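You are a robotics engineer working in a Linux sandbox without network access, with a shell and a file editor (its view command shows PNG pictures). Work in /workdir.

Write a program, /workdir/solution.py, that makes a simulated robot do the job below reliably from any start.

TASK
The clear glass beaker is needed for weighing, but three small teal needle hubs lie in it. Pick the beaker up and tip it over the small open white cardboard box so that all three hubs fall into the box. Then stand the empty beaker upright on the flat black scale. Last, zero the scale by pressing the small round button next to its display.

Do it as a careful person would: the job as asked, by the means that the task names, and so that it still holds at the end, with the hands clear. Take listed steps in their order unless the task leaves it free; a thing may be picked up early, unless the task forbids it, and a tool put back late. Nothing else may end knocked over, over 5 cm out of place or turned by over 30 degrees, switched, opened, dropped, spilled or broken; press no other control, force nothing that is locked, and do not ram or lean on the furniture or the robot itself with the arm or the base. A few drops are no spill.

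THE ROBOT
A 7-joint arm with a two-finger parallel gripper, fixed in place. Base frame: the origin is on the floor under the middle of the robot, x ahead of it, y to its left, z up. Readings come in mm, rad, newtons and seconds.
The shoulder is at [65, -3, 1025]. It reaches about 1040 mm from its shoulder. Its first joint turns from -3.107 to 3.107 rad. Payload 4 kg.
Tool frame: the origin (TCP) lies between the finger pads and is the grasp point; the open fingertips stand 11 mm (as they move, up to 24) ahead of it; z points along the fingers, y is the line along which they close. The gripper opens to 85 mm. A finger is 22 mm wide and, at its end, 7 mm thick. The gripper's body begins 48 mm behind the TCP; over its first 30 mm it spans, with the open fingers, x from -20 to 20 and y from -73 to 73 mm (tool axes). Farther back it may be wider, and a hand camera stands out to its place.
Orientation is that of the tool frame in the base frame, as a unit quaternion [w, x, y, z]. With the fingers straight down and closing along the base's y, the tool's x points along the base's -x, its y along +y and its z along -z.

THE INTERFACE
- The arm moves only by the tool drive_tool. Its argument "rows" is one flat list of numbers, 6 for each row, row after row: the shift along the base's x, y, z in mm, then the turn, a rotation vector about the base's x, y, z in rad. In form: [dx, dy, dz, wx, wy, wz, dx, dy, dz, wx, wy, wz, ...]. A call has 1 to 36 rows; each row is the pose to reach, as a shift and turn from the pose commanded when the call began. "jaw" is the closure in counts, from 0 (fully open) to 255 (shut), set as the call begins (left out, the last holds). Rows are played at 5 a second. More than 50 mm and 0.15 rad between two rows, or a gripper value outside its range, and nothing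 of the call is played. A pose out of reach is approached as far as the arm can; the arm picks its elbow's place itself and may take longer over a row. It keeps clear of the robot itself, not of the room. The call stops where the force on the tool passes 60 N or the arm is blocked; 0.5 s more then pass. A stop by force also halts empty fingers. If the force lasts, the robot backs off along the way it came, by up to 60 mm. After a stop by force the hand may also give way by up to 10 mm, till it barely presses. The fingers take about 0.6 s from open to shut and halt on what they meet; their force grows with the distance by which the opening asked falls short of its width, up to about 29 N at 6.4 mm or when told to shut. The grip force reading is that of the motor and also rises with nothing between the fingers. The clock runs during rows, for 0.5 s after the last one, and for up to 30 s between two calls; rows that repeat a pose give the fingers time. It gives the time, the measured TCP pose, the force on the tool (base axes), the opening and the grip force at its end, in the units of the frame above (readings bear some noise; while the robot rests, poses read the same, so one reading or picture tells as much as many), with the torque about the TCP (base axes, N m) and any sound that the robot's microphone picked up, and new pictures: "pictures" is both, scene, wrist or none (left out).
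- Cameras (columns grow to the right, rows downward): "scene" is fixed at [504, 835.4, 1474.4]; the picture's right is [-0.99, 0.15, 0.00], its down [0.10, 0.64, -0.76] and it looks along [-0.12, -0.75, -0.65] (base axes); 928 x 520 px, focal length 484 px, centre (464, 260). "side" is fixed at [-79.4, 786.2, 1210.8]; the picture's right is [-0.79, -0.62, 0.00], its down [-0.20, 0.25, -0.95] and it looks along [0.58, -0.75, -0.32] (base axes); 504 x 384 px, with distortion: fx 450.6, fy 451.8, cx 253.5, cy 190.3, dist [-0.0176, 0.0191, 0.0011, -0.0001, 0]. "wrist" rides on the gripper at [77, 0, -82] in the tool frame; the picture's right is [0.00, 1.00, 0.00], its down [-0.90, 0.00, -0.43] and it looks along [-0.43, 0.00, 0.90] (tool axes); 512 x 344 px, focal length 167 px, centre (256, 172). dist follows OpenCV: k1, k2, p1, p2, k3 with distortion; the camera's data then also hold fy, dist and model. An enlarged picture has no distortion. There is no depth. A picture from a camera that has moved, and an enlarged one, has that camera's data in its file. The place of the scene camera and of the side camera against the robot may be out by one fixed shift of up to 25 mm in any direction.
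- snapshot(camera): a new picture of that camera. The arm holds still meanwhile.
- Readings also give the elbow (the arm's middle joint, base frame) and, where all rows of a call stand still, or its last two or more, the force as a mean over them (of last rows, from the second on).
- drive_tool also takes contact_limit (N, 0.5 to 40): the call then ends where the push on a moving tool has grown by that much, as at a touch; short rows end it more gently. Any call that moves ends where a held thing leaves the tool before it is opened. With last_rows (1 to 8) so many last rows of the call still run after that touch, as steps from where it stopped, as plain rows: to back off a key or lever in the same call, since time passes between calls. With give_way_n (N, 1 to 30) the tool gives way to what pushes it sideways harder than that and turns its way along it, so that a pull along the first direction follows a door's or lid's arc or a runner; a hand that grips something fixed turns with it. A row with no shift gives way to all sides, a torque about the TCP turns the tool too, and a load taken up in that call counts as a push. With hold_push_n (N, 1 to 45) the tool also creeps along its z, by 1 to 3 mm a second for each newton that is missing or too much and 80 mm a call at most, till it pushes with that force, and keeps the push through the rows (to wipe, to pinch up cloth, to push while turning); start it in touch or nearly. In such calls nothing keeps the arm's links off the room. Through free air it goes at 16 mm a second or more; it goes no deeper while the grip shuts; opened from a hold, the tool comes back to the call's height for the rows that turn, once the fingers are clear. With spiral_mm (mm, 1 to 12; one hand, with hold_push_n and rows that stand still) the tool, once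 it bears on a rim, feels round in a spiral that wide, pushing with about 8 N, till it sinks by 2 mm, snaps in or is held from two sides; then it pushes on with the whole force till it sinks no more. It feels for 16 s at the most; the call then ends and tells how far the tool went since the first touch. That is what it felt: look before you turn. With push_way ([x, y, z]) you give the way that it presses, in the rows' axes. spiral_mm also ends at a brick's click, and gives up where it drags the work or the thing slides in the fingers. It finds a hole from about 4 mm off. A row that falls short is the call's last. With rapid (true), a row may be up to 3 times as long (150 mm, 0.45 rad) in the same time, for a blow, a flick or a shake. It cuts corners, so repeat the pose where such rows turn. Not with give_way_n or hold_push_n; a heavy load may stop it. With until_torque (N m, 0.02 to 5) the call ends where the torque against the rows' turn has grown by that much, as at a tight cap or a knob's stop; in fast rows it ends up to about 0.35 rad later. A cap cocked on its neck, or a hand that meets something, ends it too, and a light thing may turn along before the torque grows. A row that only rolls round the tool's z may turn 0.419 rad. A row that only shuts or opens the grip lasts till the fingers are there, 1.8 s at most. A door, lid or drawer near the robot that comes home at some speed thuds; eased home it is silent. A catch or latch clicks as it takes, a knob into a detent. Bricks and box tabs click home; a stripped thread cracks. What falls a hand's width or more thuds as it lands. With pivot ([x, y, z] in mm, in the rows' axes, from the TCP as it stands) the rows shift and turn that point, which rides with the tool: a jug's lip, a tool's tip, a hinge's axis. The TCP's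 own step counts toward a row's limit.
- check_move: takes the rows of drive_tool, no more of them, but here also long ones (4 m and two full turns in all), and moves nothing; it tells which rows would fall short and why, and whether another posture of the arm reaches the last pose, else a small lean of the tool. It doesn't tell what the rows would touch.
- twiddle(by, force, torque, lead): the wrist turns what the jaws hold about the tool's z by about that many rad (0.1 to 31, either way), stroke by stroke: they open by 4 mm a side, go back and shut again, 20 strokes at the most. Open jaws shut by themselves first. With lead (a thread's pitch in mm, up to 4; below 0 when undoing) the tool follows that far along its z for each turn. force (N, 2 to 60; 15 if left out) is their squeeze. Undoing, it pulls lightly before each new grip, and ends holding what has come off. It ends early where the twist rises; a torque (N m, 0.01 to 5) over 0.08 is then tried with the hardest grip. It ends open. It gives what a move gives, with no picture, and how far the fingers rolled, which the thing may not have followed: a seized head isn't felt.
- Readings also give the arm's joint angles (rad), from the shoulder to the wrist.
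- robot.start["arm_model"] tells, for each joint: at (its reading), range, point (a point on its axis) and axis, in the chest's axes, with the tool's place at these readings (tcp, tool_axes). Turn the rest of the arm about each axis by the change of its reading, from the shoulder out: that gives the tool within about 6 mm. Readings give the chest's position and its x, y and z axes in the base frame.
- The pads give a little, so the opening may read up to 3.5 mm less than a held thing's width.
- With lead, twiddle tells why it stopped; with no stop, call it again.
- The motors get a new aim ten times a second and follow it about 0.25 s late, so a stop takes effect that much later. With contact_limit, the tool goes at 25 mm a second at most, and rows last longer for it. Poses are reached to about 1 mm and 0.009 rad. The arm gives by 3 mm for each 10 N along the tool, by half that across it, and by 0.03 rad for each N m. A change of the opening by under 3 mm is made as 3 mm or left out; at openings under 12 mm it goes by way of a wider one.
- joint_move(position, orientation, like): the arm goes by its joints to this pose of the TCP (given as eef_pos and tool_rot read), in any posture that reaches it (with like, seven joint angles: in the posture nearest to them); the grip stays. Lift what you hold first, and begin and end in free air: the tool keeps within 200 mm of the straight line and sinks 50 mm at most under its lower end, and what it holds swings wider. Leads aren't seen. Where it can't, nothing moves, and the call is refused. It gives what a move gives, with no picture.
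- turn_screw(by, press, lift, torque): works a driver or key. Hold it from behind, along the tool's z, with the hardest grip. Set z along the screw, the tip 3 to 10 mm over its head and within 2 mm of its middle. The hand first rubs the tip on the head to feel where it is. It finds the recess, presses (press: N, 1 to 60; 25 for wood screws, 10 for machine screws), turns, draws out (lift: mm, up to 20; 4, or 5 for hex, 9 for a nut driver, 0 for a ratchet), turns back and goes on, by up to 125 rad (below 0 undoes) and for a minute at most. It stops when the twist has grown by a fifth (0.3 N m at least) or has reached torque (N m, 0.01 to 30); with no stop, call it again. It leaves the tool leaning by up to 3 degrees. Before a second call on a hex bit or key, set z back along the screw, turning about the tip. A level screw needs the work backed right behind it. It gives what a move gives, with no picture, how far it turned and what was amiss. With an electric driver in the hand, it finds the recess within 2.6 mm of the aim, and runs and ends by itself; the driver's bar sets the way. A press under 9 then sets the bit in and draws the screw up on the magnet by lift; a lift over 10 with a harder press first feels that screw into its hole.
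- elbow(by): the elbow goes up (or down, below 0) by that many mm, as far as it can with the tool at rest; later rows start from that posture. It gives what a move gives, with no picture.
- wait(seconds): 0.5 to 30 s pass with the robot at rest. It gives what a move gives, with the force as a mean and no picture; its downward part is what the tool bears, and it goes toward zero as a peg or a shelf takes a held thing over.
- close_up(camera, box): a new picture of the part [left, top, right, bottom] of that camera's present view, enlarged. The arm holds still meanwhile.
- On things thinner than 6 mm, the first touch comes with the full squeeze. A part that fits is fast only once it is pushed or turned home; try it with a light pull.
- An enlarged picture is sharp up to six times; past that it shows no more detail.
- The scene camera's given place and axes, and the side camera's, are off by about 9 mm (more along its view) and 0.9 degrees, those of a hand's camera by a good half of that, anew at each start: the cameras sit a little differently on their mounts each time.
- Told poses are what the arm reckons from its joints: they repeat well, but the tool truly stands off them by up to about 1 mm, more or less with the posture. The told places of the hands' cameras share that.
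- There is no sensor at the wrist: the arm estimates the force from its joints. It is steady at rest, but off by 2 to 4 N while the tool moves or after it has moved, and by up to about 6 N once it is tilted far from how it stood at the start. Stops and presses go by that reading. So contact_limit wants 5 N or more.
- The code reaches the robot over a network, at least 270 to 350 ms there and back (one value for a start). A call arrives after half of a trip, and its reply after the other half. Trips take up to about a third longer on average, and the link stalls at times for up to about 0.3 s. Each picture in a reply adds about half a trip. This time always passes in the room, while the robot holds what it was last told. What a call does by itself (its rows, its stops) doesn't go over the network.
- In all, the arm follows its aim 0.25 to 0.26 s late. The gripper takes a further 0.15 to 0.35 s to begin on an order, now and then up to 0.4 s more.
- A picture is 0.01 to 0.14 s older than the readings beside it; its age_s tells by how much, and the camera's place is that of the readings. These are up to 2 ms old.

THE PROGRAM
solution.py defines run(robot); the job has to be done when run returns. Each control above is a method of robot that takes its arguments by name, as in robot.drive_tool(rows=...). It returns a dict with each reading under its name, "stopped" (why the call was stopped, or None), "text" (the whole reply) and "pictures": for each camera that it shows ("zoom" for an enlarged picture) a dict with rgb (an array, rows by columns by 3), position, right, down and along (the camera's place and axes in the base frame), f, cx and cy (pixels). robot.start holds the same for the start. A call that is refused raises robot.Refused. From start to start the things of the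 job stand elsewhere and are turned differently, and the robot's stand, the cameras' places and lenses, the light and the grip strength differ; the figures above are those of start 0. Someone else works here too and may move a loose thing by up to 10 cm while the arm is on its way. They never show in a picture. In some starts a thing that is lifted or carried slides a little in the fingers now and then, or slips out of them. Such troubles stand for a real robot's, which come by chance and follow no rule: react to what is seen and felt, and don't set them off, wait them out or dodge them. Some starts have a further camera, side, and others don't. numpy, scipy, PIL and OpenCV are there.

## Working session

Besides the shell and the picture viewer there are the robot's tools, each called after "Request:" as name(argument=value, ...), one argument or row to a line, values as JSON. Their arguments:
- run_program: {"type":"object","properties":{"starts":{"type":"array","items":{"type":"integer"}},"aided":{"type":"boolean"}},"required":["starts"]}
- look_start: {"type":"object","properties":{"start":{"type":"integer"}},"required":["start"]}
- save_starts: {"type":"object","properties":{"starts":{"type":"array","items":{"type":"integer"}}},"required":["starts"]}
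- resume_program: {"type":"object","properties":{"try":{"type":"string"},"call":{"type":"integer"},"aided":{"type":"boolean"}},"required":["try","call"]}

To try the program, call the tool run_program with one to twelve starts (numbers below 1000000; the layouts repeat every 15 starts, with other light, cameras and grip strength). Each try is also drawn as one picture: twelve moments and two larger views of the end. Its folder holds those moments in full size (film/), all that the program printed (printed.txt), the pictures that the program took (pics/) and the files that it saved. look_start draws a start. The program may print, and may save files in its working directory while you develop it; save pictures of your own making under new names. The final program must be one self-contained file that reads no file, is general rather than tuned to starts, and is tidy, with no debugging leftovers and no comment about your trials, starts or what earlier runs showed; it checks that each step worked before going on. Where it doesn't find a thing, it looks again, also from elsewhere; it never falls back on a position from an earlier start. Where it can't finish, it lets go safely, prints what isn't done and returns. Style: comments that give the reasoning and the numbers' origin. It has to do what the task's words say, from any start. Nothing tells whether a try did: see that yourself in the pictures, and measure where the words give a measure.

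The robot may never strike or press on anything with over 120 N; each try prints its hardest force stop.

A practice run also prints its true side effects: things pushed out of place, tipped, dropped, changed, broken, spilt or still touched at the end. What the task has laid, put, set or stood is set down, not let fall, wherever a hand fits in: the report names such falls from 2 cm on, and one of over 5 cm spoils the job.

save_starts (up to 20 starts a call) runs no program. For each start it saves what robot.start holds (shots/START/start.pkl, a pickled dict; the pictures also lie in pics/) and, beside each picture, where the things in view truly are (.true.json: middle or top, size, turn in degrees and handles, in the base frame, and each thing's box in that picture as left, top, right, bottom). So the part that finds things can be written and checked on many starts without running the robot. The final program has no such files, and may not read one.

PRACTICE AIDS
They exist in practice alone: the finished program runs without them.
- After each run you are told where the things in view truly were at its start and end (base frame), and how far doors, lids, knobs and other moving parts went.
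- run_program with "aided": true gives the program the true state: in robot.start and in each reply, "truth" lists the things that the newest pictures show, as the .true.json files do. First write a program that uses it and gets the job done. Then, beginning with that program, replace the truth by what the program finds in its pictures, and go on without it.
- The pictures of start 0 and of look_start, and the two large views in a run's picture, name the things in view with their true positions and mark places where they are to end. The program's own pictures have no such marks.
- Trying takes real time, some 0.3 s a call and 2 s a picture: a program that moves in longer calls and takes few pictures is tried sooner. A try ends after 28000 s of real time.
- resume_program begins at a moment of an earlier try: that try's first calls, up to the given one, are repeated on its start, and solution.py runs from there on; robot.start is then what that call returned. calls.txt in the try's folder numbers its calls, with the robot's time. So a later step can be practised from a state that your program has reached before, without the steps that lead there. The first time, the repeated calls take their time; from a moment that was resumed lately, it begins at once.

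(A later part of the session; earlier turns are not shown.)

```bash
cd /workdir; ls; ls dev; wc -l dev/main.py; sed -n 1,420p dev/main.py
```

```text
__pycache__
dev
pics
runs
shots
solution.py
start0
aided.py
base0.py
data.py
ed.py
ends.py
hook.py
joints.sh
layouts.pkl
lib.py
main.py
main_before_tidy.py
main_v2.py
main_v3.py
main_v4.py
main_v5.py
main_v6.py
main_v7a.py
mklay.py
mont.py
motion.py
quiet.py
summ.sh
vision.py
1257 dev/main.py
"""Empty the beaker into the cardboard box, stand it on the scale and zero the scale.

All things are found with the hand camera: the outline of each (a ring, a rectangle) is laid at its
known height over the table and matched to the pictures. The beaker is taken from the side, so a
roll of the wrist pours it out while the camera keeps looking into it. Being glass, it is carried
low and away from the table's edge, and gripped anew when it is seen to have slid.

Lengths are in mm and angles in degrees unless said otherwise. A pose is (position, axes).
"""
from dataclasses import dataclass, replace

import cv2
import numpy as np
from scipy.optimize import least_squares
from scipy.sparse.csgraph import dijkstra
from scipy.spatial import KDTree
from scipy.spatial.transform import Rotation

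# Measured sizes of the things. Their places are always taken from the pictures.
TABLE = 750.0                                      # height of the table's top
BEAKER_R, BEAKER_H = 35.2, 95.0
BOX_L, BOX_W, BOX_H = 105.0, 85.0, 58.0
SCALE_W, SCALE_L, SCALE_H = 170.0, 220.0, 18.0
PAN_AT = np.array([0.0, 18.0, 0.0])                # these three from the middle of the scale's top
DISPLAY_AT = np.array([0.0, -86.0, 0.0])
BUTTON_AT = np.array([55.0, -86.0, 3.0])
HIGH = TABLE + 280     # the tallest thing is 170 high, a joint move may sag by 50, fingers jut 24
NUDGE = 120.0          # a loose thing may have been moved by 100 since it was last seen

# The arm, from its model: the shoulder and the lengths on to elbow, wrist and tool.
SHOULDER = np.array([60.0, 0.0, 1025.0])
UPPER_ARM, FOREARM, HAND = 421.0, 314.0, 310.0
FROM_ABOVE, FROM_SIDE = 1, -1                      # the two ways in which the wrist can bend
SHUT_TIP = 24.0                                    # how far shut fingers stand ahead of the TCP
PAD_BELOW = 14.0                                   # and the leaning pads' lowest corner under it
GRIP_LEAN = 70.0                                   # from the vertical; the wrist clears the table

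# The foot's height on the way: it clears the scale, and a beaker that slips meets the table while
# it is still between the fingers.
CARRY_HEIGHT = 35.0

# The pour, in rolls of 5. At a tilt of 130 the wall slopes by 40, more than plastic holds on glass.
# It halts at 55, where nothing can fall out yet and the camera sees the box beside the beaker.
ROLL_STEP, FULL_TILT, HALT_STEP = 5.0, 130.0, 11

UP = np.array([0.0, 0.0, 1.0])


class Setback(Exception):
    """A step did not work."""


# ---------------------------------------------------------------------------------- geometry

def turn(axis, degrees):
    return Rotation.from_euler(axis, degrees, degrees=True).as_matrix()


def rotvec(axes):
    return Rotation.from_matrix(axes).as_rotvec()


def level(heading):
    """The level unit vector of a heading (0 is along x, 90 along y)."""
    return np.array([np.cos(np.radians(heading)), np.sin(np.radians(heading)), 0.0])


def heading_of(vector):
    return np.degrees(np.arctan2(vector[1], vector[0]))


def bearing(point):
    return heading_of(point[:2] - SHOULDER[:2])


def apart(a, b):
    return np.linalg.norm(a[:2] - b[:2])


def tool_axes(heading, lean):
    """Fingers leaning from straight down towards the heading, with the camera on that side."""
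    return turn('z', heading) @ turn('y', -lean) @ np.diag([1.0, -1.0, -1.0])


def compose(outer, inner):
    return outer[0] + outer[1] @ inner[0], outer[1] @ inner[1]


def raised(pose, by):
    return pose[0] + by * UP, pose[1]


def backed_off(pose):
    """Where the open hand stands clear of a beaker that it would grip at this pose."""
    return pose[0] - 75 * level(heading_of(pose[1][:, 2])) + 40 * UP, pose[1]


def between(start, end, step, swing):
    """Poses on to the end, at most step mm and swing rad apart."""
    shift, spin = end[0] - start[0], rotvec(end[1] @ start[1].T)
    count = max(1, int(np.ceil(max(np.linalg.norm(shift) / step, np.linalg.norm(spin) / swing))))
    return [(start[0] + shift * part, Rotation.from_rotvec(spin * part).as_matrix() @ start[1])
            for part in np.arange(1, count + 1) / count]


# ------------------------------------------------------------------------------------- the arm

def posture(pose, bend):
    """The joint angles (rad) that reach a pose, or many positions, with the elbow straight up."""
    position, axes = pose
    x, y, z = (position - HAND * axes[:, 2] - SHOULDER).T        # the wrist, from the shoulder
    j1 = np.arctan2(y, x)
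    j4 = np.arccos(np.clip((x ** 2 + y ** 2 + z ** 2 - UPPER_ARM ** 2 - FOREARM ** 2)
                           / (2 * UPPER_ARM * FOREARM), -1, 1))
    j2 = (np.arctan2(np.hypot(x, y), z)
          - np.arctan2(FOREARM * np.sin(j4), UPPER_ARM + FOREARM * np.cos(j4)))
    forearm = Rotation.from_euler('ZY', np.transpose([j1, j2 + j4]))
    hand = forearm.inv().as_matrix() @ axes @ np.diag([-1.0, -1.0, 1.0])
    j5 = -np.arctan2(bend * hand[..., 1, 2], bend * hand[..., 0, 2])
    j6 = bend * np.arccos(np.clip(hand[..., 2, 2], -1, 1))
    j7 = -np.arctan2(bend * hand[..., 2, 1], -bend * hand[..., 2, 0])
    return np.array([j1, j2, 0 * j1, j4, j5, j6, j7])


def round_shoulder(start, goal):
    """Level side poses from above one to above another, at the height of the higher.

    The wrist goes round the shoulder, since a straight line could bring it too close.
    """
    ends = []
    for position, axes in (start, goal):
        wrist = position - HAND * axes[:, 2]
        ends.append((bearing(wrist), apart(wrist, SHOULDER), heading_of(axes[:, 2]),
                     np.degrees(np.arccos(-axes[2, 2]))))
    path = []
    for angle, radius, heading, lean in np.linspace(*ends, 12):
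        axes = tool_axes(heading, lean)
        position = SHOULDER + radius * level(angle) + HAND * axes[:, 2]
        path.append((np.append(position[:2], max(start[0][2], goal[0][2])), axes))
    return path


def in_line(point):
    """A side pose towards a point, in the arm's plane, where the wrist changes its bend easily."""
    position = SHOULDER + 680 * level(bearing(point))            # half stretched
    return np.append(position[:2], HIGH), tool_axes(bearing(point), GRIP_LEAN)


def joint_room(poses, bend):
    """How far (rad) the joints stay from their limits, a stretched elbow and a straight wrist."""
    _, j2, _, j4, j5, j6, _ = np.stack([posture(pose, bend) for pose in poses], axis=1)
    return np.min([2.0 - abs(j2), 2.53 - j4, 2.9 - abs(j5), 2.04 - abs(j6),    # the model's ranges
                   j4 - 0.4, abs(j6) - 0.1], axis=(0, 1))


class Arm:
    def __init__(self, robot):
        self.robot = robot
        self.read(robot.start)
        self.aim = self.pose                       # the commanded pose, from which rows count
        self.bend = FROM_ABOVE

    def read(self, reply):
        self.reply, self.opening = reply, reply['grip_width']
        self.pose = (np.array(reply['eef_pos'], float),
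                     Rotation.from_quat(np.roll(reply['tool_rot'], -1)).as_matrix())

    def follow(self, *poses, step=30.0, swing=0.12, **options):
        """Go through the poses; tells whether the last one was reached."""
        path = []
        for pose in poses:
            path += between(path[-1] if path else self.aim, pose, step, swing)
        for first in range(0, len(path), 36):
            part = path[first:first + 36]
            rows = [float(value) for position, axes in part
                    for value in (*(position - self.aim[0]), *rotvec(axes @ self.aim[1].T))]
            self.read(self.robot.drive_tool(rows=rows, **options))
            # Four times the arm's accuracy means that it fell short, unless it gives under a push.
            astray = (np.linalg.norm(self.pose[0] - part[-1][0]) > 4
                      or np.linalg.norm(rotvec(self.pose[1] @ part[-1][1].T)) > 0.04)
            if self.reply['stopped'] or (astray and 'contact_limit' not in options):
                self.aim = self.pose
                return False
            self.aim = part[-1]
        return True

    def move(self, *poses, **options):
        if not self.follow(*poses, **options):
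            raise Setback(f"a move ended early: {self.reply['stopped'] or 'out of reach'}")

    def rise_to(self, height):
        if self.aim[0][2] < height - 1:
            self.move(raised(self.aim, height - self.aim[0][2]))

    def joint_move(self, pose, bend):
        self.read(self.robot.joint_move(
            position=pose[0].tolist(), like=posture(pose, bend).tolist(),
            orientation=np.roll(Rotation.from_matrix(pose[1]).as_quat(), 1).tolist()))
        if self.reply['stopped']:
            self.aim = self.pose
            raise Setback(f"a joint move ended early: {self.reply['stopped']}")
        self.aim, self.bend = pose, bend

    def travel(self, pose, bend):
        """Go with an empty hand, above everything on the table, to a pose at that height."""
        self.rise_to(HIGH)
        if bend == FROM_SIDE:
            if self.bend == FROM_ABOVE:
                self.joint_move(in_line(pose[0]), FROM_SIDE)
            self.move(*round_shoulder(self.aim, pose), pose)
        else:
            if self.bend == FROM_SIDE:
                self.move(*round_shoulder(self.aim, in_line(self.aim[0])))
            self.joint_move(pose, FROM_ABOVE)

    def lift_elbow(self):
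        """On a long way the elbow drifts aside and down; the plans have it straight up."""
        top = SHOULDER[2] + UPPER_ARM * np.cos(posture(self.aim, self.bend)[1])
        sag = top - self.reply['elbow'][2]
        if sag > 15:                               # a drift of about 20 degrees
            self.read(self.robot.elbow(by=float(sag)))

    def jaw(self, counts):
        # Six resting rows and the call's last half second cover the gripper's delay and stroke.
        self.read(self.robot.drive_tool(rows=[0.0] * 36, jaw=counts))

    def holds_beaker(self):
        return abs(self.opening - 2 * BEAKER_R) < 7


# ----------------------------------------------------------------------------------- clearance

@dataclass
class Solid:
    """An upright block on the table: a rectangle of these half sides, widened by a radius."""
    place: np.ndarray
    top: float
    radius: float = 0.0
    half: tuple = (0.0, 0.0)
    yaw: float = 0.0

    def distance(self, points):
        local = (points[..., :2] - self.place[:2]) @ turn('z', self.yaw)[:2, :2]
        side = np.linalg.norm(np.maximum(np.abs(local) - self.half, 0), axis=-1) - self.radius
        return np.hypot(np.maximum(side, 0), np.maximum(points[..., 2] - self.top, 0))


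ROBOT_BODY = [Solid(np.array([20.0, 30.0]), 900.0, half=(150, 170)), Solid(SHOULDER, 1150.0, 70.0)]


def hand_balls(opening):
    """Balls (x, y, z, radius in the tool frame) that cover wrist, camera and fingers."""
    y, tip = opening / 2 + 6, 11 + 13 * np.sqrt(max(0.0, 1 - opening / 85))
    balls = [(0, 0, z, 38) for z in (-115, -150, -185, -220)] + [(0, 0, -270, 50), (0, 0, -320, 50)]
    balls += [(-36, 0, -95, 22), (-36, 0, -112, 22), (80, 0, -100, 25), (55, 0, -120, 16)]
    for side in (-1, 1):
        balls += [(0, side * y, tip - 10, 13), (0, side * y, tip - 25, 13),
                  (0, side * (y + 9), tip - 52, 18), (0, side * (y / 3 + 43), -70, 17),
                  (0, side * 52, -90, 17), (0, side * 18, -72, 23), (58, side * 25, -152, 22)]
    return np.array(balls, float)


def clearance(poses, balls, solids):
    """The least gap between the balls and the table or the solids, over these tool poses."""
    points = np.array([position[..., None, :] + balls[:, :3] @ axes.T for position, axes in poses])
    gap = np.min([points[..., 2] - TABLE] + [solid.distance(points) for solid in solids], axis=0)
    return (gap - balls[:, 3]).min(axis=(0, -1))


@dataclass
class Hold:
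    """How the beaker sits in the hand. Between two flat pads it can only tilt about their axis."""
    rim: np.ndarray                                # the middle of its rim, in the tool frame
    lean: float                                    # the tool's lean at which it is upright

    @property
    def axis(self):
        return np.array([np.sin(np.radians(self.lean)), 0.0, -np.cos(np.radians(self.lean))])

    @property
    def frame(self):
        """The rim's pose in the tool frame."""
        return self.rim, tool_axes(0, self.lean).T

    @property
    def reserve(self):
        """How high the rim stands above the TCP."""
        return self.rim @ self.axis

    def upright(self, foot, heading):
        """The tool pose at which the beaker stands with its foot there."""
        axes = tool_axes(heading, self.lean)
        return foot + BEAKER_H * UP - axes @ self.rim, axes

    def foot(self, pose):
        return pose[0] + pose[1] @ (self.rim - BEAKER_H * self.axis)

    def balls(self):
        """Balls that cover the hand and the beaker's wall."""
        wall = np.array([(BEAKER_R - 3) * level(angle) - depth * UP
                         for angle in np.arange(0, 360, 22.5) for depth in (3, 25, 48, 70, 92)])
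        wall = self.rim + wall @ self.frame[1].T
        return np.vstack([hand_balls(2 * BEAKER_R), np.column_stack([wall, np.full(len(wall), 4)])])


def fresh_hold(lean, height, ahead):
    return Hold(Hold(None, lean).axis * (BEAKER_H - height) + (0, 0, ahead), lean)


# 48 up the beaker is just above its centre of mass and leaves 47 to slide; 4 ahead keeps the wall
# off the palm. The second grip, steeper and higher, reaches over the box where that is close.
GRIPS = fresh_hold(GRIP_LEAN, 48, 4), fresh_hold(62, 55, 8)


# --------------------------------------------------------------------------------------- plans
# Each plan tries headings all round. It counts the gap in mm up to an ample one, adds 6 for each
# 0.1 rad that the joints have to spare, and takes off a little for a wide swing of the hand.

def best_plan(scored, what):
    if not scored:
        raise Setback(f'there is no room to {what}')
    return max(scored, key=lambda entry: entry[0])[1]


def side_room(foot, heading, hold, solids):
    """The joints' room and the gap with which the open hand takes or leaves a standing beaker."""
    grip = hold.upright(foot, heading)
    back = backed_off(grip)
    poses = [grip, *between(grip, back, 40, 1), raised(back, 75), raised(grip, 90)]
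    return joint_room(poses, FROM_SIDE), clearance(poses, hand_balls(85), solids)


def plan_side_approach(foot, holds, solids):
    """The first of these holds that has room at a place, and the hand's best heading for it."""
    scored = []
    for hold in holds:
        for offset in np.arange(-120, 121, 5.0):
            heading = bearing(foot) + offset
            room, gap = side_room(foot, heading, hold, solids)
            if room > 0.05 and gap > 0:
                score = min(gap, 25) + 60 * min(room, 0.25) - 0.06 * abs(offset)
                scored.append((score, (hold, heading)))
        if scored:
            break
    return best_plan(scored, 'reach the beaker from the side')


def pour_path(hold, box, heading, way, lean):
    """Tool poses that roll the beaker from beside the box over it, as low as there is room."""
    balls, path = hold.balls(), []
    for roll in np.arange(0, 180, ROLL_STEP):
        # The beaker starts upright, however it sits; the hand then eases to the planned lean.
        axes = tool_axes(heading, np.interp(roll, (0, 60), (hold.lean, lean)))
        axes = axes @ turn('z', way * roll)
        axis = axes @ hold.axis
        tilt = np.arccos(np.clip(axis[2], -1, 1))
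        flow = level(heading_of(axis if roll else way * axes[:, 1]))
        lip = axes @ hold.rim + BEAKER_R * (flow * np.cos(tilt) - UP * np.sin(tilt))
        # The lip starts 30 outside the box's corners. The hubs leave with some speed, so it ends
        # 12 short of the box's middle.
        short = np.interp(roll, (0, 60), (98, 12))
        height = max(box.top, TABLE + CARRY_HEIGHT + BEAKER_H * np.cos(tilt))
        pose = np.append(box.place[:2], height) - short * flow - lip, axes
        while clearance([pose], balls, [box]) < 10:
            pose = raised(pose, 2)
        path.append(pose)
        if np.degrees(tilt) >= FULL_TILT:
            break
    return path


def plan_pour(hold, box, solids, foot_now, pan, bare):
    """The hand's heading, the way of its roll and its lean for the pour."""
    # Half a turn tilts the beaker by the hand's lean plus the hold's: a steep hold is made up for.
    lean, scored = max(GRIP_LEAN, 2 * GRIP_LEAN - hold.lean), []
    for offset in np.arange(-75, 91, 15.0):
        for way in (-1, 1):
            plan = bearing(box.place) + offset, way, lean
            path = pour_path(hold, box, *plan)
            # The roll winds up the last joint, whose range ends at 3.05 rad; 0.1 is kept in hand.
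            wound = np.abs(np.unwrap([posture(pose, FROM_SIDE)[6] for pose in path])).max()
            room, gap = joint_room(path, FROM_SIDE), clearance(path, hold.balls(), solids)
            if wound < 2.95 and room > 0.05 and gap > 8:
                # It is best begun over bare table, and on the way from here to the pan.
                foot = hold.foot(path[0])
                way_round = apart(foot_now, foot) + apart(foot, pan)
                score = min(gap, 30) + 60 * min(room, 0.4) + 0.3 * min(bare(foot), 60)
                scored.append((score - 0.03 * way_round - 0.06 * abs(offset), plan))
    return best_plan(scored, 'pour')


def plan_carry(hold, start, goal, solids, table):
    """The stances (the foot's x, y, z and the hand's heading) that lead from one to another.

    It is the cheapest way through a grid of them. A step costs tenfold with a gap of 15, fivefold
    with the foot at the table's edge, and a thousandfold where the joints run out of room.
    """
    balls, inner = hold.balls(), replace(table, half=table.half - 80)
    feet = level_grid(WORK_MIDDLE + CARRY_HEIGHT * UP, WORK_HALF, 25).reshape(-1, 3)
    stances, tolls = [start, goal], [1, 1]
    for heading in np.arange(-180, 181, 10):
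        poses = [hold.upright(feet, heading)]
        stances.append(np.column_stack([feet, np.full(len(feet), heading)]))
        tolls.append(1 + (np.maximum(30 - clearance(poses, balls, solids), 0) / 5) ** 2
                     + (inner.distance(feet * (1, 1, 0)) / 18) ** 2
                     + 1000 * (joint_room(poses, FROM_SIDE) < 0.1))
    stances = np.vstack(stances)
    grid = KDTree(stances[:, [0, 1, 3]] / (25, 25, 10))
    steps = grid.sparse_distance_matrix(grid, 1.8, output_type='coo_matrix')    # diagonals too
    _, onward = dijkstra(steps.multiply(np.hstack(tolls)), indices=1, return_predecessors=True)
    if onward[0] < 0:
        raise Setback('there is no room to carry the beaker')
    route = [0]
    while route[-1] != 1:
        route.append(onward[route[-1]])
    route = stances[route]
    route[1:-1] = (route[:-2] + route[1:-1] + route[2:]) / 3                    # round the corners
    # Where there is no way round a thing, the beaker goes over it, rising a step early.
    for k, stance in enumerate(route):
        while clearance([hold.upright(stance[:3], stance[3])], balls, solids) < 8:
```

```bash
cd /workdir; sed -n 420,850p dev/main.py
```

```text
        while clearance([hold.upright(stance[:3], stance[3])], balls, solids) < 8:
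            stance[2] += 10
            route[max(k - 1, 0):k + 2, 2] = route[max(k - 1, 0):k + 2, 2].clip(min=stance[2])
    return list(route)


def plan_press(button, solids):
    """The axes with which the shut fingers best come straight down on the button."""
    scored = []
    for offset in np.arange(-120, 121, 5.0):
        axes = tool_axes(bearing(button) + offset, 0)
        poses = [(button + (SHUT_TIP + height) * UP, axes) for height in (0, 30, 60, 100, 240)]
        gap = clearance(poses, hand_balls(0)[hand_balls(0)[:, 2] < 0], solids)    # not the tips
        if joint_room(poses, FROM_ABOVE) > 0.05 and gap > 0:
            scored.append((min(gap, 30) - 0.03 * abs(offset), axes))
    return best_plan(scored, 'press the button')


def look_poses(point):
    """Poses from which the camera looks down on a point, the steepest first."""
    for lean, offset in ((10, 0), (25, 70), (25, -70), (40, 0)):
        heading = bearing(point) + offset
        axes = tool_axes(heading, lean)
        # The fingers hide the lower third of the picture, so the point goes 20 above its middle.
        slope = np.tan(np.radians(lean - CAMERA_TILT + 20))
        camera = axes @ CAMERA_AT + HIGH * UP
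        position = np.append(point[:2], HIGH) - camera * (1, 1, 0)
        pose = position - (camera[2] - point[2]) * slope * level(heading), axes
        if joint_room([pose], FROM_ABOVE) > 0.05:
            yield pose


# The square in which the arm can work from the side; views (TCP, heading, lean) that together
# cover it, and other ones for a second look.
WORK_MIDDLE, WORK_HALF = np.array([620.0, 150.0, TABLE]), 420.0
SURVEYS = ((((400, 330, 1060), 45, 25), ((400, 0, 1060), 0, 30), ((560, -160, 1050), 80, 35)),
           (((330, 200, 1080), 0, 35), ((700, 200, 1040), -40, 20), ((680, -120, 1040), 60, 25)))


# ------------------------------------------------------------------------------------ pictures

CAMERA_AT, CAMERA_TILT = np.array([77.0, 0.0, -81.1]), 25.52      # as told, in the tool frame
CAMERA_AXES = turn('y', -CAMERA_TILT) @ turn('z', 90)


class View:
    """A picture of the hand camera.

    Its colours are kept as logarithms less those of the table's wood, which takes out the
    camera's colour cast and makes a contrast the same in light and shade.
    """

    def __init__(self, picture, opening, offset, wood, blur=0.6):
        blurred = cv2.GaussianBlur(np.asarray(picture['rgb'], np.float32), (0, 0), blur)
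        self.colours = np.log(blurred + 12) - np.float32(wood)    # 12 swamps the grain in black
        self.f, self.middle = picture['f'], np.array([picture['cx'], picture['cy']]) - 0.5
        self.axes = np.column_stack([picture[key] for key in ('right', 'down', 'along')])
        axes = Rotation.from_matrix(self.axes @ CAMERA_AXES.T).as_matrix()
        self.tool = picture['position'] - axes @ CAMERA_AT, axes
        self.position = picture['position'] + axes @ offset
        self.opening = opening

    def pixels(self, points):
        ahead = (points - self.position) @ self.axes
        return self.middle + self.f * ahead[..., :2] / np.maximum(ahead[..., 2:], 1.0)

    def sample(self, points):
        """The colours seen at these points; NaN outside the picture."""
        at = self.pixels(points).astype(np.float32)
        colours = cv2.remap(self.colours, at.reshape(len(at), -1, 2), None, cv2.INTER_LINEAR,
                            borderValue=(np.nan,) * 3)
        return colours.reshape(points.shape)

    def shows(self, points):
        """Which points are in the picture and not behind the gripper."""
        rays = points - self.position
        rays = rays / np.linalg.norm(rays, axis=-1, keepdims=True)
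        balls = hand_balls(self.opening)
        balls = balls[balls[:, 0] < 30]                           # not the camera's own housing
        centres = self.tool[0] + balls[:, :3] @ self.tool[1].T - self.position
        hidden = rays @ centres.T > np.sqrt((centres ** 2).sum(1) - balls[:, 3] ** 2)
        return ~hidden.any(-1) & np.isfinite(self.sample(points)[..., 0])


# An outline is an array of (point, direction along it, step across it).

def line(start, end, across, count):
    along = np.subtract(end, start) / np.linalg.norm(np.subtract(end, start))
    return np.array([(point, along, across) for point in np.linspace(start, end, count)])


def ring(radius, count, width):
    return np.array([(radius * level(angle), level(angle + 90), width * level(angle))
                     for angle in np.arange(count) * 360 / count])


def rectangle(size, corner, count, width, centre=(0, 0, 0)):
    sides = []
    for k in range(4):
        middle = centre + level(90 * k) * size[k % 2] / 2
        end = level(90 * k + 90) * (size[1 - k % 2] / 2 - corner)
        sides.append(line(middle - end, middle + end, width * level(90 * k), count))
    return np.vstack(sides)


def patch(length, width):
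    return np.vstack([line((-length / 2, y, 0), (length / 2, y, 0), (0, 1, 0), 5)
                      for y in np.linspace(-width / 2, width / 2, 5)])


def placed(outline, pose):
    moved = outline @ pose[1].T
    return moved[:, 0] + pose[0], moved[:, 1], moved[:, 2]


def level_grid(middle, half, cell):
    steps = np.arange(-int(half / cell), int(half / cell) + 1) * cell
    return middle + np.dstack(np.meshgrid(steps, steps, [0.0], indexing='ij'))


# Tests on the colours before, on and after a point of an outline. 1 is a plain yes; the divisors
# are about half the contrast that each thing has in a sharp picture.

def warmth(colour):
    return colour[..., 0] - colour[..., 2]


def dark_line(before, on, after):
    return (np.minimum(before.mean(-1), after.mean(-1)) - on.mean(-1)) / 0.12


def see_through(before, on, after):
    """The same hue on both sides, as inside and outside a glass."""
    return (0.45 - np.abs(warmth(after) - warmth(before))) / 0.15


def any_line(before, on, after):
    """Against something dark, the glass's edge is light."""
    return np.maximum(dark_line(before, on, after), 0.6 * dark_line(-before, -on, -after))


def lighter(before, on, after):
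    return (after.mean(-1) - before.mean(-1)) / 0.3


def rim_on_black(before, on, after):
    """A line, or the step down from the inner wall, which mirrors the table."""
    step = np.minimum(lighter(on, on, before), lighter(after, on, before))
    return np.maximum(any_line(before, on, after), step)


def step_edge(before, on, after):
    return (np.abs(after - before).max(-1) - 0.05) / 0.25


def card_edge(before, on, after):
    """The white cut edge of the card, or the step from the box's inside to what lies behind."""
    return np.maximum(step_edge(before, on, after), 0.8 * dark_line(-before, -on, -after))


def grey(before, on, after):
    return (-0.2 - warmth(on)) / 0.15


def blue(before, on, after):
    return (-1.2 - warmth(on)) / 0.3


def red(before, on, after):
    return (on[..., 0] - on[..., 1] - 0.3) / 0.3


def is_teal(colour):
    """Greener than grey (0.25) and cooler than the wood, even paled by the glass, but not blue."""
    green, blue_over_green = colour[..., 1] - colour[..., 0], colour[..., 2] - colour[..., 1]
    return (green > 0.45) & (warmth(colour) < -0.45) & (blue_over_green < 0.6 * green)


def strength(view, points, across, test):
    return np.nan_to_num(test(*(view.sample(points + k * across) for k in (-1, 0, 1))))


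def support(view, outline, positions, axes, test):
    """For each of many positions in the tool frame, the share of the outline that is seen."""
    points, _, across = placed(outline, (0, view.tool[1] @ axes))
    origins = view.tool[0] + np.atleast_2d(positions) @ view.tool[1].T
    return np.clip(strength(view, origins[:, None] + points, across, test), 0, 1).mean(1)


def refine(views, outline, test, pose_of, start, spread):
    """Fit the numbers that place an outline to the nearest edges, to a fraction of a pixel."""
    fit = start = np.array(start, float)
    for reach in (2, 1.25, 1):
        offsets = np.arange(-reach, reach + 0.1, 0.25)
        marks = []
        for view in views:
            points, along, across = placed(outline, pose_of(view, fit))
            probes = points[:, None] + offsets[:, None] * across[:, None]
            profile = np.maximum(strength(view, probes, across[:, None], test), 0)
            profile = cv2.GaussianBlur(profile, (7, 1), 1.3, borderType=cv2.BORDER_REPLICATE)
            nearest = (profile * (1 - 0.3 * (offsets / reach) ** 2)).argmax(1)
            peak = np.clip(nearest, 1, len(offsets) - 2)
            a, b, c = (profile[np.arange(len(peak)), peak + k] for k in (-1, 0, 1))
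            vertex = np.clip((c - a) / np.maximum(4 * b - 2 * a - 2 * c, 1e-6), -1, 1)
            found = view.pixels(points + (offsets[peak] + 0.25 * vertex)[:, None] * across)
            tangent = view.pixels(points + along) - view.pixels(points)
            normal = tangent[:, ::-1] * (1, -1) / (np.linalg.norm(tangent, axis=1)[:, None] + 1e-9)
            marks.append((view, found, normal * np.minimum(b, 1)[:, None]))

        def misfit(numbers):
            gaps = [(view.pixels(placed(outline, pose_of(view, numbers))[0]) - found) * normal
                    for view, found, normal in marks]
            return np.append(np.vstack(gaps).sum(1), 0.5 * (numbers - start) / spread)

        fit = least_squares(misfit, fit, loss='soft_l1', f_scale=0.5).x
    return fit


@dataclass
class Thing:
    """What a thing looks like from above: outlines with their tests, the sharpest edge first."""
    name: str
    top: float
    parts: tuple
    yaws: tuple = (0,)
    cell: float = 3.0                              # the search's step, about its edges' width
    enough: float = 0.6                            # the score from which it counts as seen

    @property
    def radius(self):
        return max(np.linalg.norm(outline[:, 0], axis=1).max() for outline, _ in self.parts)


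@dataclass
class Sighting:
    place: np.ndarray                              # the middle of the thing's top
    yaw: float
    score: float

    def point(self, offset):
        return self.place + turn('z', self.yaw) @ offset


RIM = ring(BEAKER_R - 0.9, 48, 3.0)                # the middle of the glass
DISPLAY = rectangle((60, 24), 4, 5, 2.5, DISPLAY_AT)
BEAKER = Thing('beaker', TABLE + BEAKER_H,
               ((RIM, dark_line), (ring(BEAKER_R, 24, 14), see_through)), cell=1.5, enough=0.35)
# From the side, and on the scale, the glass mirrors too much for the test of hue.
BEAKER_FROM_SIDE = replace(BEAKER, parts=((RIM, any_line),), enough=0.5)
BEAKER_ON_SCALE = replace(BEAKER, parts=((RIM, rim_on_black),), enough=0.55,
                          top=BEAKER.top + SCALE_H)
# In the hand the rim is a dark band, 2 wide; of its two edges one shows against any background.
RIM_BAND = np.vstack([ring(BEAKER_R - 1.4, 36, -1.0), ring(BEAKER_R + 0.6, 36, 1.0)])
BOX = Thing('box', TABLE + BOX_H,
            ((rectangle((BOX_L - 1, BOX_W - 1), 6, 10, 3.0), card_edge),
             (patch(BOX_L - 16, BOX_W - 16), grey)), yaws=range(0, 180, 4), enough=0.7)
SCALE = Thing('scale', TABLE + SCALE_H,
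              ((DISPLAY, step_edge), (rectangle((SCALE_W, SCALE_L), 25, 8, 4.0), step_edge),
               (patch(SCALE_W - 24, SCALE_L - 24), grey)), yaws=range(0, 360, 4), enough=0.5)
# The two tall things, with the (height, radius) of the solids that are kept clear round them: a
# bottle with a blue cap, and a bin whose white lid has a red slot and a raised flap.
BOTTLE = Thing('bottle', TABLE + 146,
               ((ring(16.5, 16, 3.0), step_edge), (patch(20, 20), blue)), enough=0.4)
BIN = Thing('bin', TABLE + 134,
            ((ring(56, 32, 5.0), step_edge), (ring(47, 32, 1.0), grey), (patch(30, 30), red)),
            enough=0.2)
TALL_THINGS = ((BIN, ((170, 75),)), (BOTTLE, ((120, 31), (151, 17))))


def search(views, thing, near, half, table):
    """The likeliest places of a thing on the table, within a square, best first."""
    margin = int(thing.radius / thing.cell) + 2
    grid = level_grid(np.append(near[:2], thing.top), half + margin * thing.cell, thing.cell)
    size = len(grid) - 2 * margin
    shown = np.float32([view.shows(grid) for view in views])
    maps, scores = {}, []
    for yaw in thing.yaws:
        score = 1.0
        for outline, test in thing.parts:
            passed, seen = np.zeros((2, len(views), size, size), np.float32)
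            for point, _, across in zip(*placed(outline, (0, turn('z', yaw)))):
                # One map of the test serves all points whose direction is within 15 of each other.
                key = test, round(np.linalg.norm(across), 1), heading_of(across) % 180 // 15
                if key not in maps:
                    step = key[1] * level(15 * key[2] + 7.5)
                    strengths = [strength(view, grid, step, test) for view in views]
                    maps[key] = shown * np.clip(strengths, 0, 1)
                i, j = margin + np.round(point[:2] / thing.cell).astype(int)
                passed += maps[key][:, i:i + size, j:j + size]
                seen += shown[:, i:i + size, j:j + size]
            # Up to a third of an outline may be hidden without loss.
            score = score * passed / np.maximum(seen, len(outline) * 2 / 3)
        # Two views have to agree, where there are that many: this rules out other heights.
        scores.append(np.sort(score, axis=0)[-2:].prod(0) ** (1 / min(len(views), 2)))
    places, sightings = grid[margin:-margin, margin:-margin], []
    best = np.max(scores, axis=0) * (table.distance(places * (1, 1, 0)) == 0)
    yaws = np.argmax(scores, axis=0)
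    for _ in range(4):
        at = np.unravel_index(best.argmax(), best.shape)
        sightings.append(Sighting(places[at], thing.yaws[yaws[at]], best[at]))
        best[np.linalg.norm(places - places[at], axis=-1) < thing.radius] = 0
    # What has under a quarter of the score that is needed isn't worth a closer look.
    return [sighting for sighting in sightings if sighting.score > thing.enough / 4]


# The edges of the two open finger pads that the camera sees, from the gripper's sizes.
PADS = np.vstack([edge for side in (-1, 1) for edge in (
    line((10.5, side * 44.5, 9.3), (10.5, side * 47.5, 9.3), (0, 0, 1.2), 6),
    line((6, side * 42.6, 11.6), (-6, side * 42.6, 11.6), (0, 0.6 * side, -0.9), 8),
    line((-11, side * 42.6, 6), (-11, side * 42.6, -22), (0, 0.8 * side, 0), 12),
    line((11, side * 44, 6), (11, side * 44, -22), (0, 0.6 * side, 0), 8),
    line((11, side * 49.1, 6), (11, side * 49.1, -10), (0, 0.6 * side, 0), 6))])


def camera_offset(views):
    """How far the camera sits from its told place: the pads seem shifted the opposite way."""
    shift = np.zeros(3)
    for step, count in ((1.5, 14), (0.5, 3)):      # out to 21, four times the usual error
        shifts = shift + step * np.mgrid[(slice(-count, count + 1),) * 3].reshape(3, -1).T
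        pads = PADS * [[1], [1], [max(1, step / 0.75)]]
        scores = sum(support(view, pads, shifts, np.eye(3), step_edge) for view in views)
        shift = shifts[scores.argmax()]

    def pose_of(view, numbers):
        return compose(view.tool, (numbers, np.eye(3)))
    return -refine(views, PADS, step_edge, pose_of, shift, 5)


def fit_hold(view, last):
    """The hold that best fits a picture of the rim, with the share of the rim that bears it out."""
    # The beaker can slide down until its lip is at the pads and, while tipped, 24 the other way.
    down = last.reserve + PAD_BELOW + 3
    shifts = np.mgrid[-8:8.1:1.0, 0:1, 24:-down:-1.5].reshape(3, -1).T
    tries = []
    for tilt in np.arange(-16, 16.1, 2):
        axes = Hold(last.rim, last.lean + tilt).frame[1]
        rims = last.rim + shifts @ axes.T
        # Of two fits that are about as good, the one nearer to the last hold wins.
        scores = support(view, RIM_BAND, rims, axes, lighter)
        scores -= 0.002 * (abs(tilt) + np.linalg.norm(shifts, axis=1))
        tries.append((scores.max(), (*rims[scores.argmax()], last.lean + tilt)))

    def pose_of(_, numbers):
        return compose(view.tool, Hold(numbers[:3], numbers[3]).frame)
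    *rim, lean = refine([view], RIM_BAND, lighter, pose_of, max(tries)[1], (5, 2, 5, 8))
    hold = Hold(np.array(rim), lean)
    return hold, support(view, RIM_BAND, *hold.frame, lighter)[0]


def wood_colour(views):
    """The table's colour: it fills most of the work area, and only the red bin is warmer."""
    area = level_grid(WORK_MIDDLE, WORK_HALF / 2, 5)
    colours = np.vstack([view.sample(area)[view.shows(area)] for view in views])
    low, high = np.percentile(warmth(colours), (50, 80))
    return colours[(warmth(colours) >= low) & (warmth(colours) <= high)].mean(0)


def map_table(views):
    """The rectangle round the largest stretch of wood, and the points that are not bare wood."""
    cell = 10.0
    area = level_grid(WORK_MIDDLE, WORK_HALF, cell)
    wood = [view.shows(area) & (np.abs(warmth(view.sample(area))) < 0.2) for view in views]
    wood = cv2.morphologyEx(np.uint8(np.any(wood, axis=0)), cv2.MORPH_OPEN, np.ones((3, 3)))
    _, labels = cv2.connectedComponents(wood)
    if not labels.any():
        raise Setback('the table is not seen')
    wood = labels == np.bincount(labels[labels > 0]).argmax()
    middle, size, yaw = cv2.minAreaRect(np.float32(area[wood, :2]))
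    # Specks under 50 across are stains, or the hubs in the beaker.
    bare = cv2.morphologyEx(np.uint8(wood), cv2.MORPH_CLOSE, np.ones((5, 5)))
    return Solid(np.array(middle), TABLE, cell, np.array(size) / 2, yaw), area[bare == 0]


class Eyes:
    def __init__(self, arm):
        self.arm = arm
        lens = arm.robot.start['pictures']['wrist']
        self.f, self.middle = lens['f'], np.array([lens['cx'], lens['cy']])
        self.size = np.array(np.shape(lens['rgb'])[1::-1])
        self.offset, self.wood = np.zeros(3), np.zeros(3)
        self.table = self.covered = None

    def picture(self, middle=(0.5, 0.5), share=1.0):
        """An enlargement of a part of the camera's field, both given as fractions of it."""
        middle = np.clip(middle, share / 2, 1 - share / 2)
        box = np.round([(middle - share / 2) * self.size, (middle + share / 2) * self.size])
        reply = self.arm.robot.close_up(camera='wrist', box=box.astype(int).ravel().tolist())
        return reply['pictures']['zoom']

    def view(self, picture, blur=0.6):
        return View(picture, self.arm.opening, self.offset, self.wood, blur)

    def close_up(self, point, radius, axes=np.eye(3)):
        """A view that just holds the circle round a point, enlarged up to the useful six times."""
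        camera, tool = compose(self.arm.pose, (CAMERA_AT + self.offset, np.eye(3)))
        ahead = (placed(ring(radius, 24, 1), (point, axes))[0] - camera) @ tool @ CAMERA_AXES
        pixels = self.middle + self.f * ahead[:, :2] / np.maximum(ahead[:, 2:], 1.0)
        at = np.clip(pixels / self.size, 0, 1)
        low, high = at.min(0), at.max(0)
        picture = self.picture((low + high) / 2, max((high - low).max(), 1 / 6))
        # Smoothing over 0.4 mm takes out the grain and the glass's glints, and keeps all edges.
        return self.view(picture, max(0.6, 0.4 * picture['f'] / np.linalg.norm(point - camera)))

    def survey(self, stations):
        """Views from these stations; they also give the camera's offset and the table."""
        wide, fingers = [], []
        for position, heading, lean in stations:
            self.arm.travel((np.array(position, float), tool_axes(heading, lean)), FROM_ABOVE)
            wide.append(self.picture())
            fingers.append(self.picture((0.5, 0.68), 0.45))
        self.offset, self.wood = np.zeros(3), np.zeros(3)
        self.offset = camera_offset([self.view(picture) for picture in fingers])
        self.wood = wood_colour([self.view(picture) for picture in wide])
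        views = [self.view(picture) for picture in wide]
        self.table, self.covered = map_table(views)
        return views

    def bare(self, point):
        """How far the table is bare round a point."""
        return np.linalg.norm(self.covered[:, :2] - point[:2], axis=1).min()

    def confirm(self, thing, place):
        """A close look at a place; gives the thing's exact pose if it is within 12 of it."""
        view = self.close_up(np.append(place[:2], thing.top), thing.radius + 15)
        found = search([view], thing, place, 12, self.table)
        if not found or found[0].score < thing.enough:
            return None

        def pose_of(_, numbers):
            return np.append(numbers[:2], thing.top), turn('z', numbers[2])
        x, y, yaw = refine([view], *thing.parts[0], pose_of, (*found[0].place[:2], found[0].yaw), 3)
```

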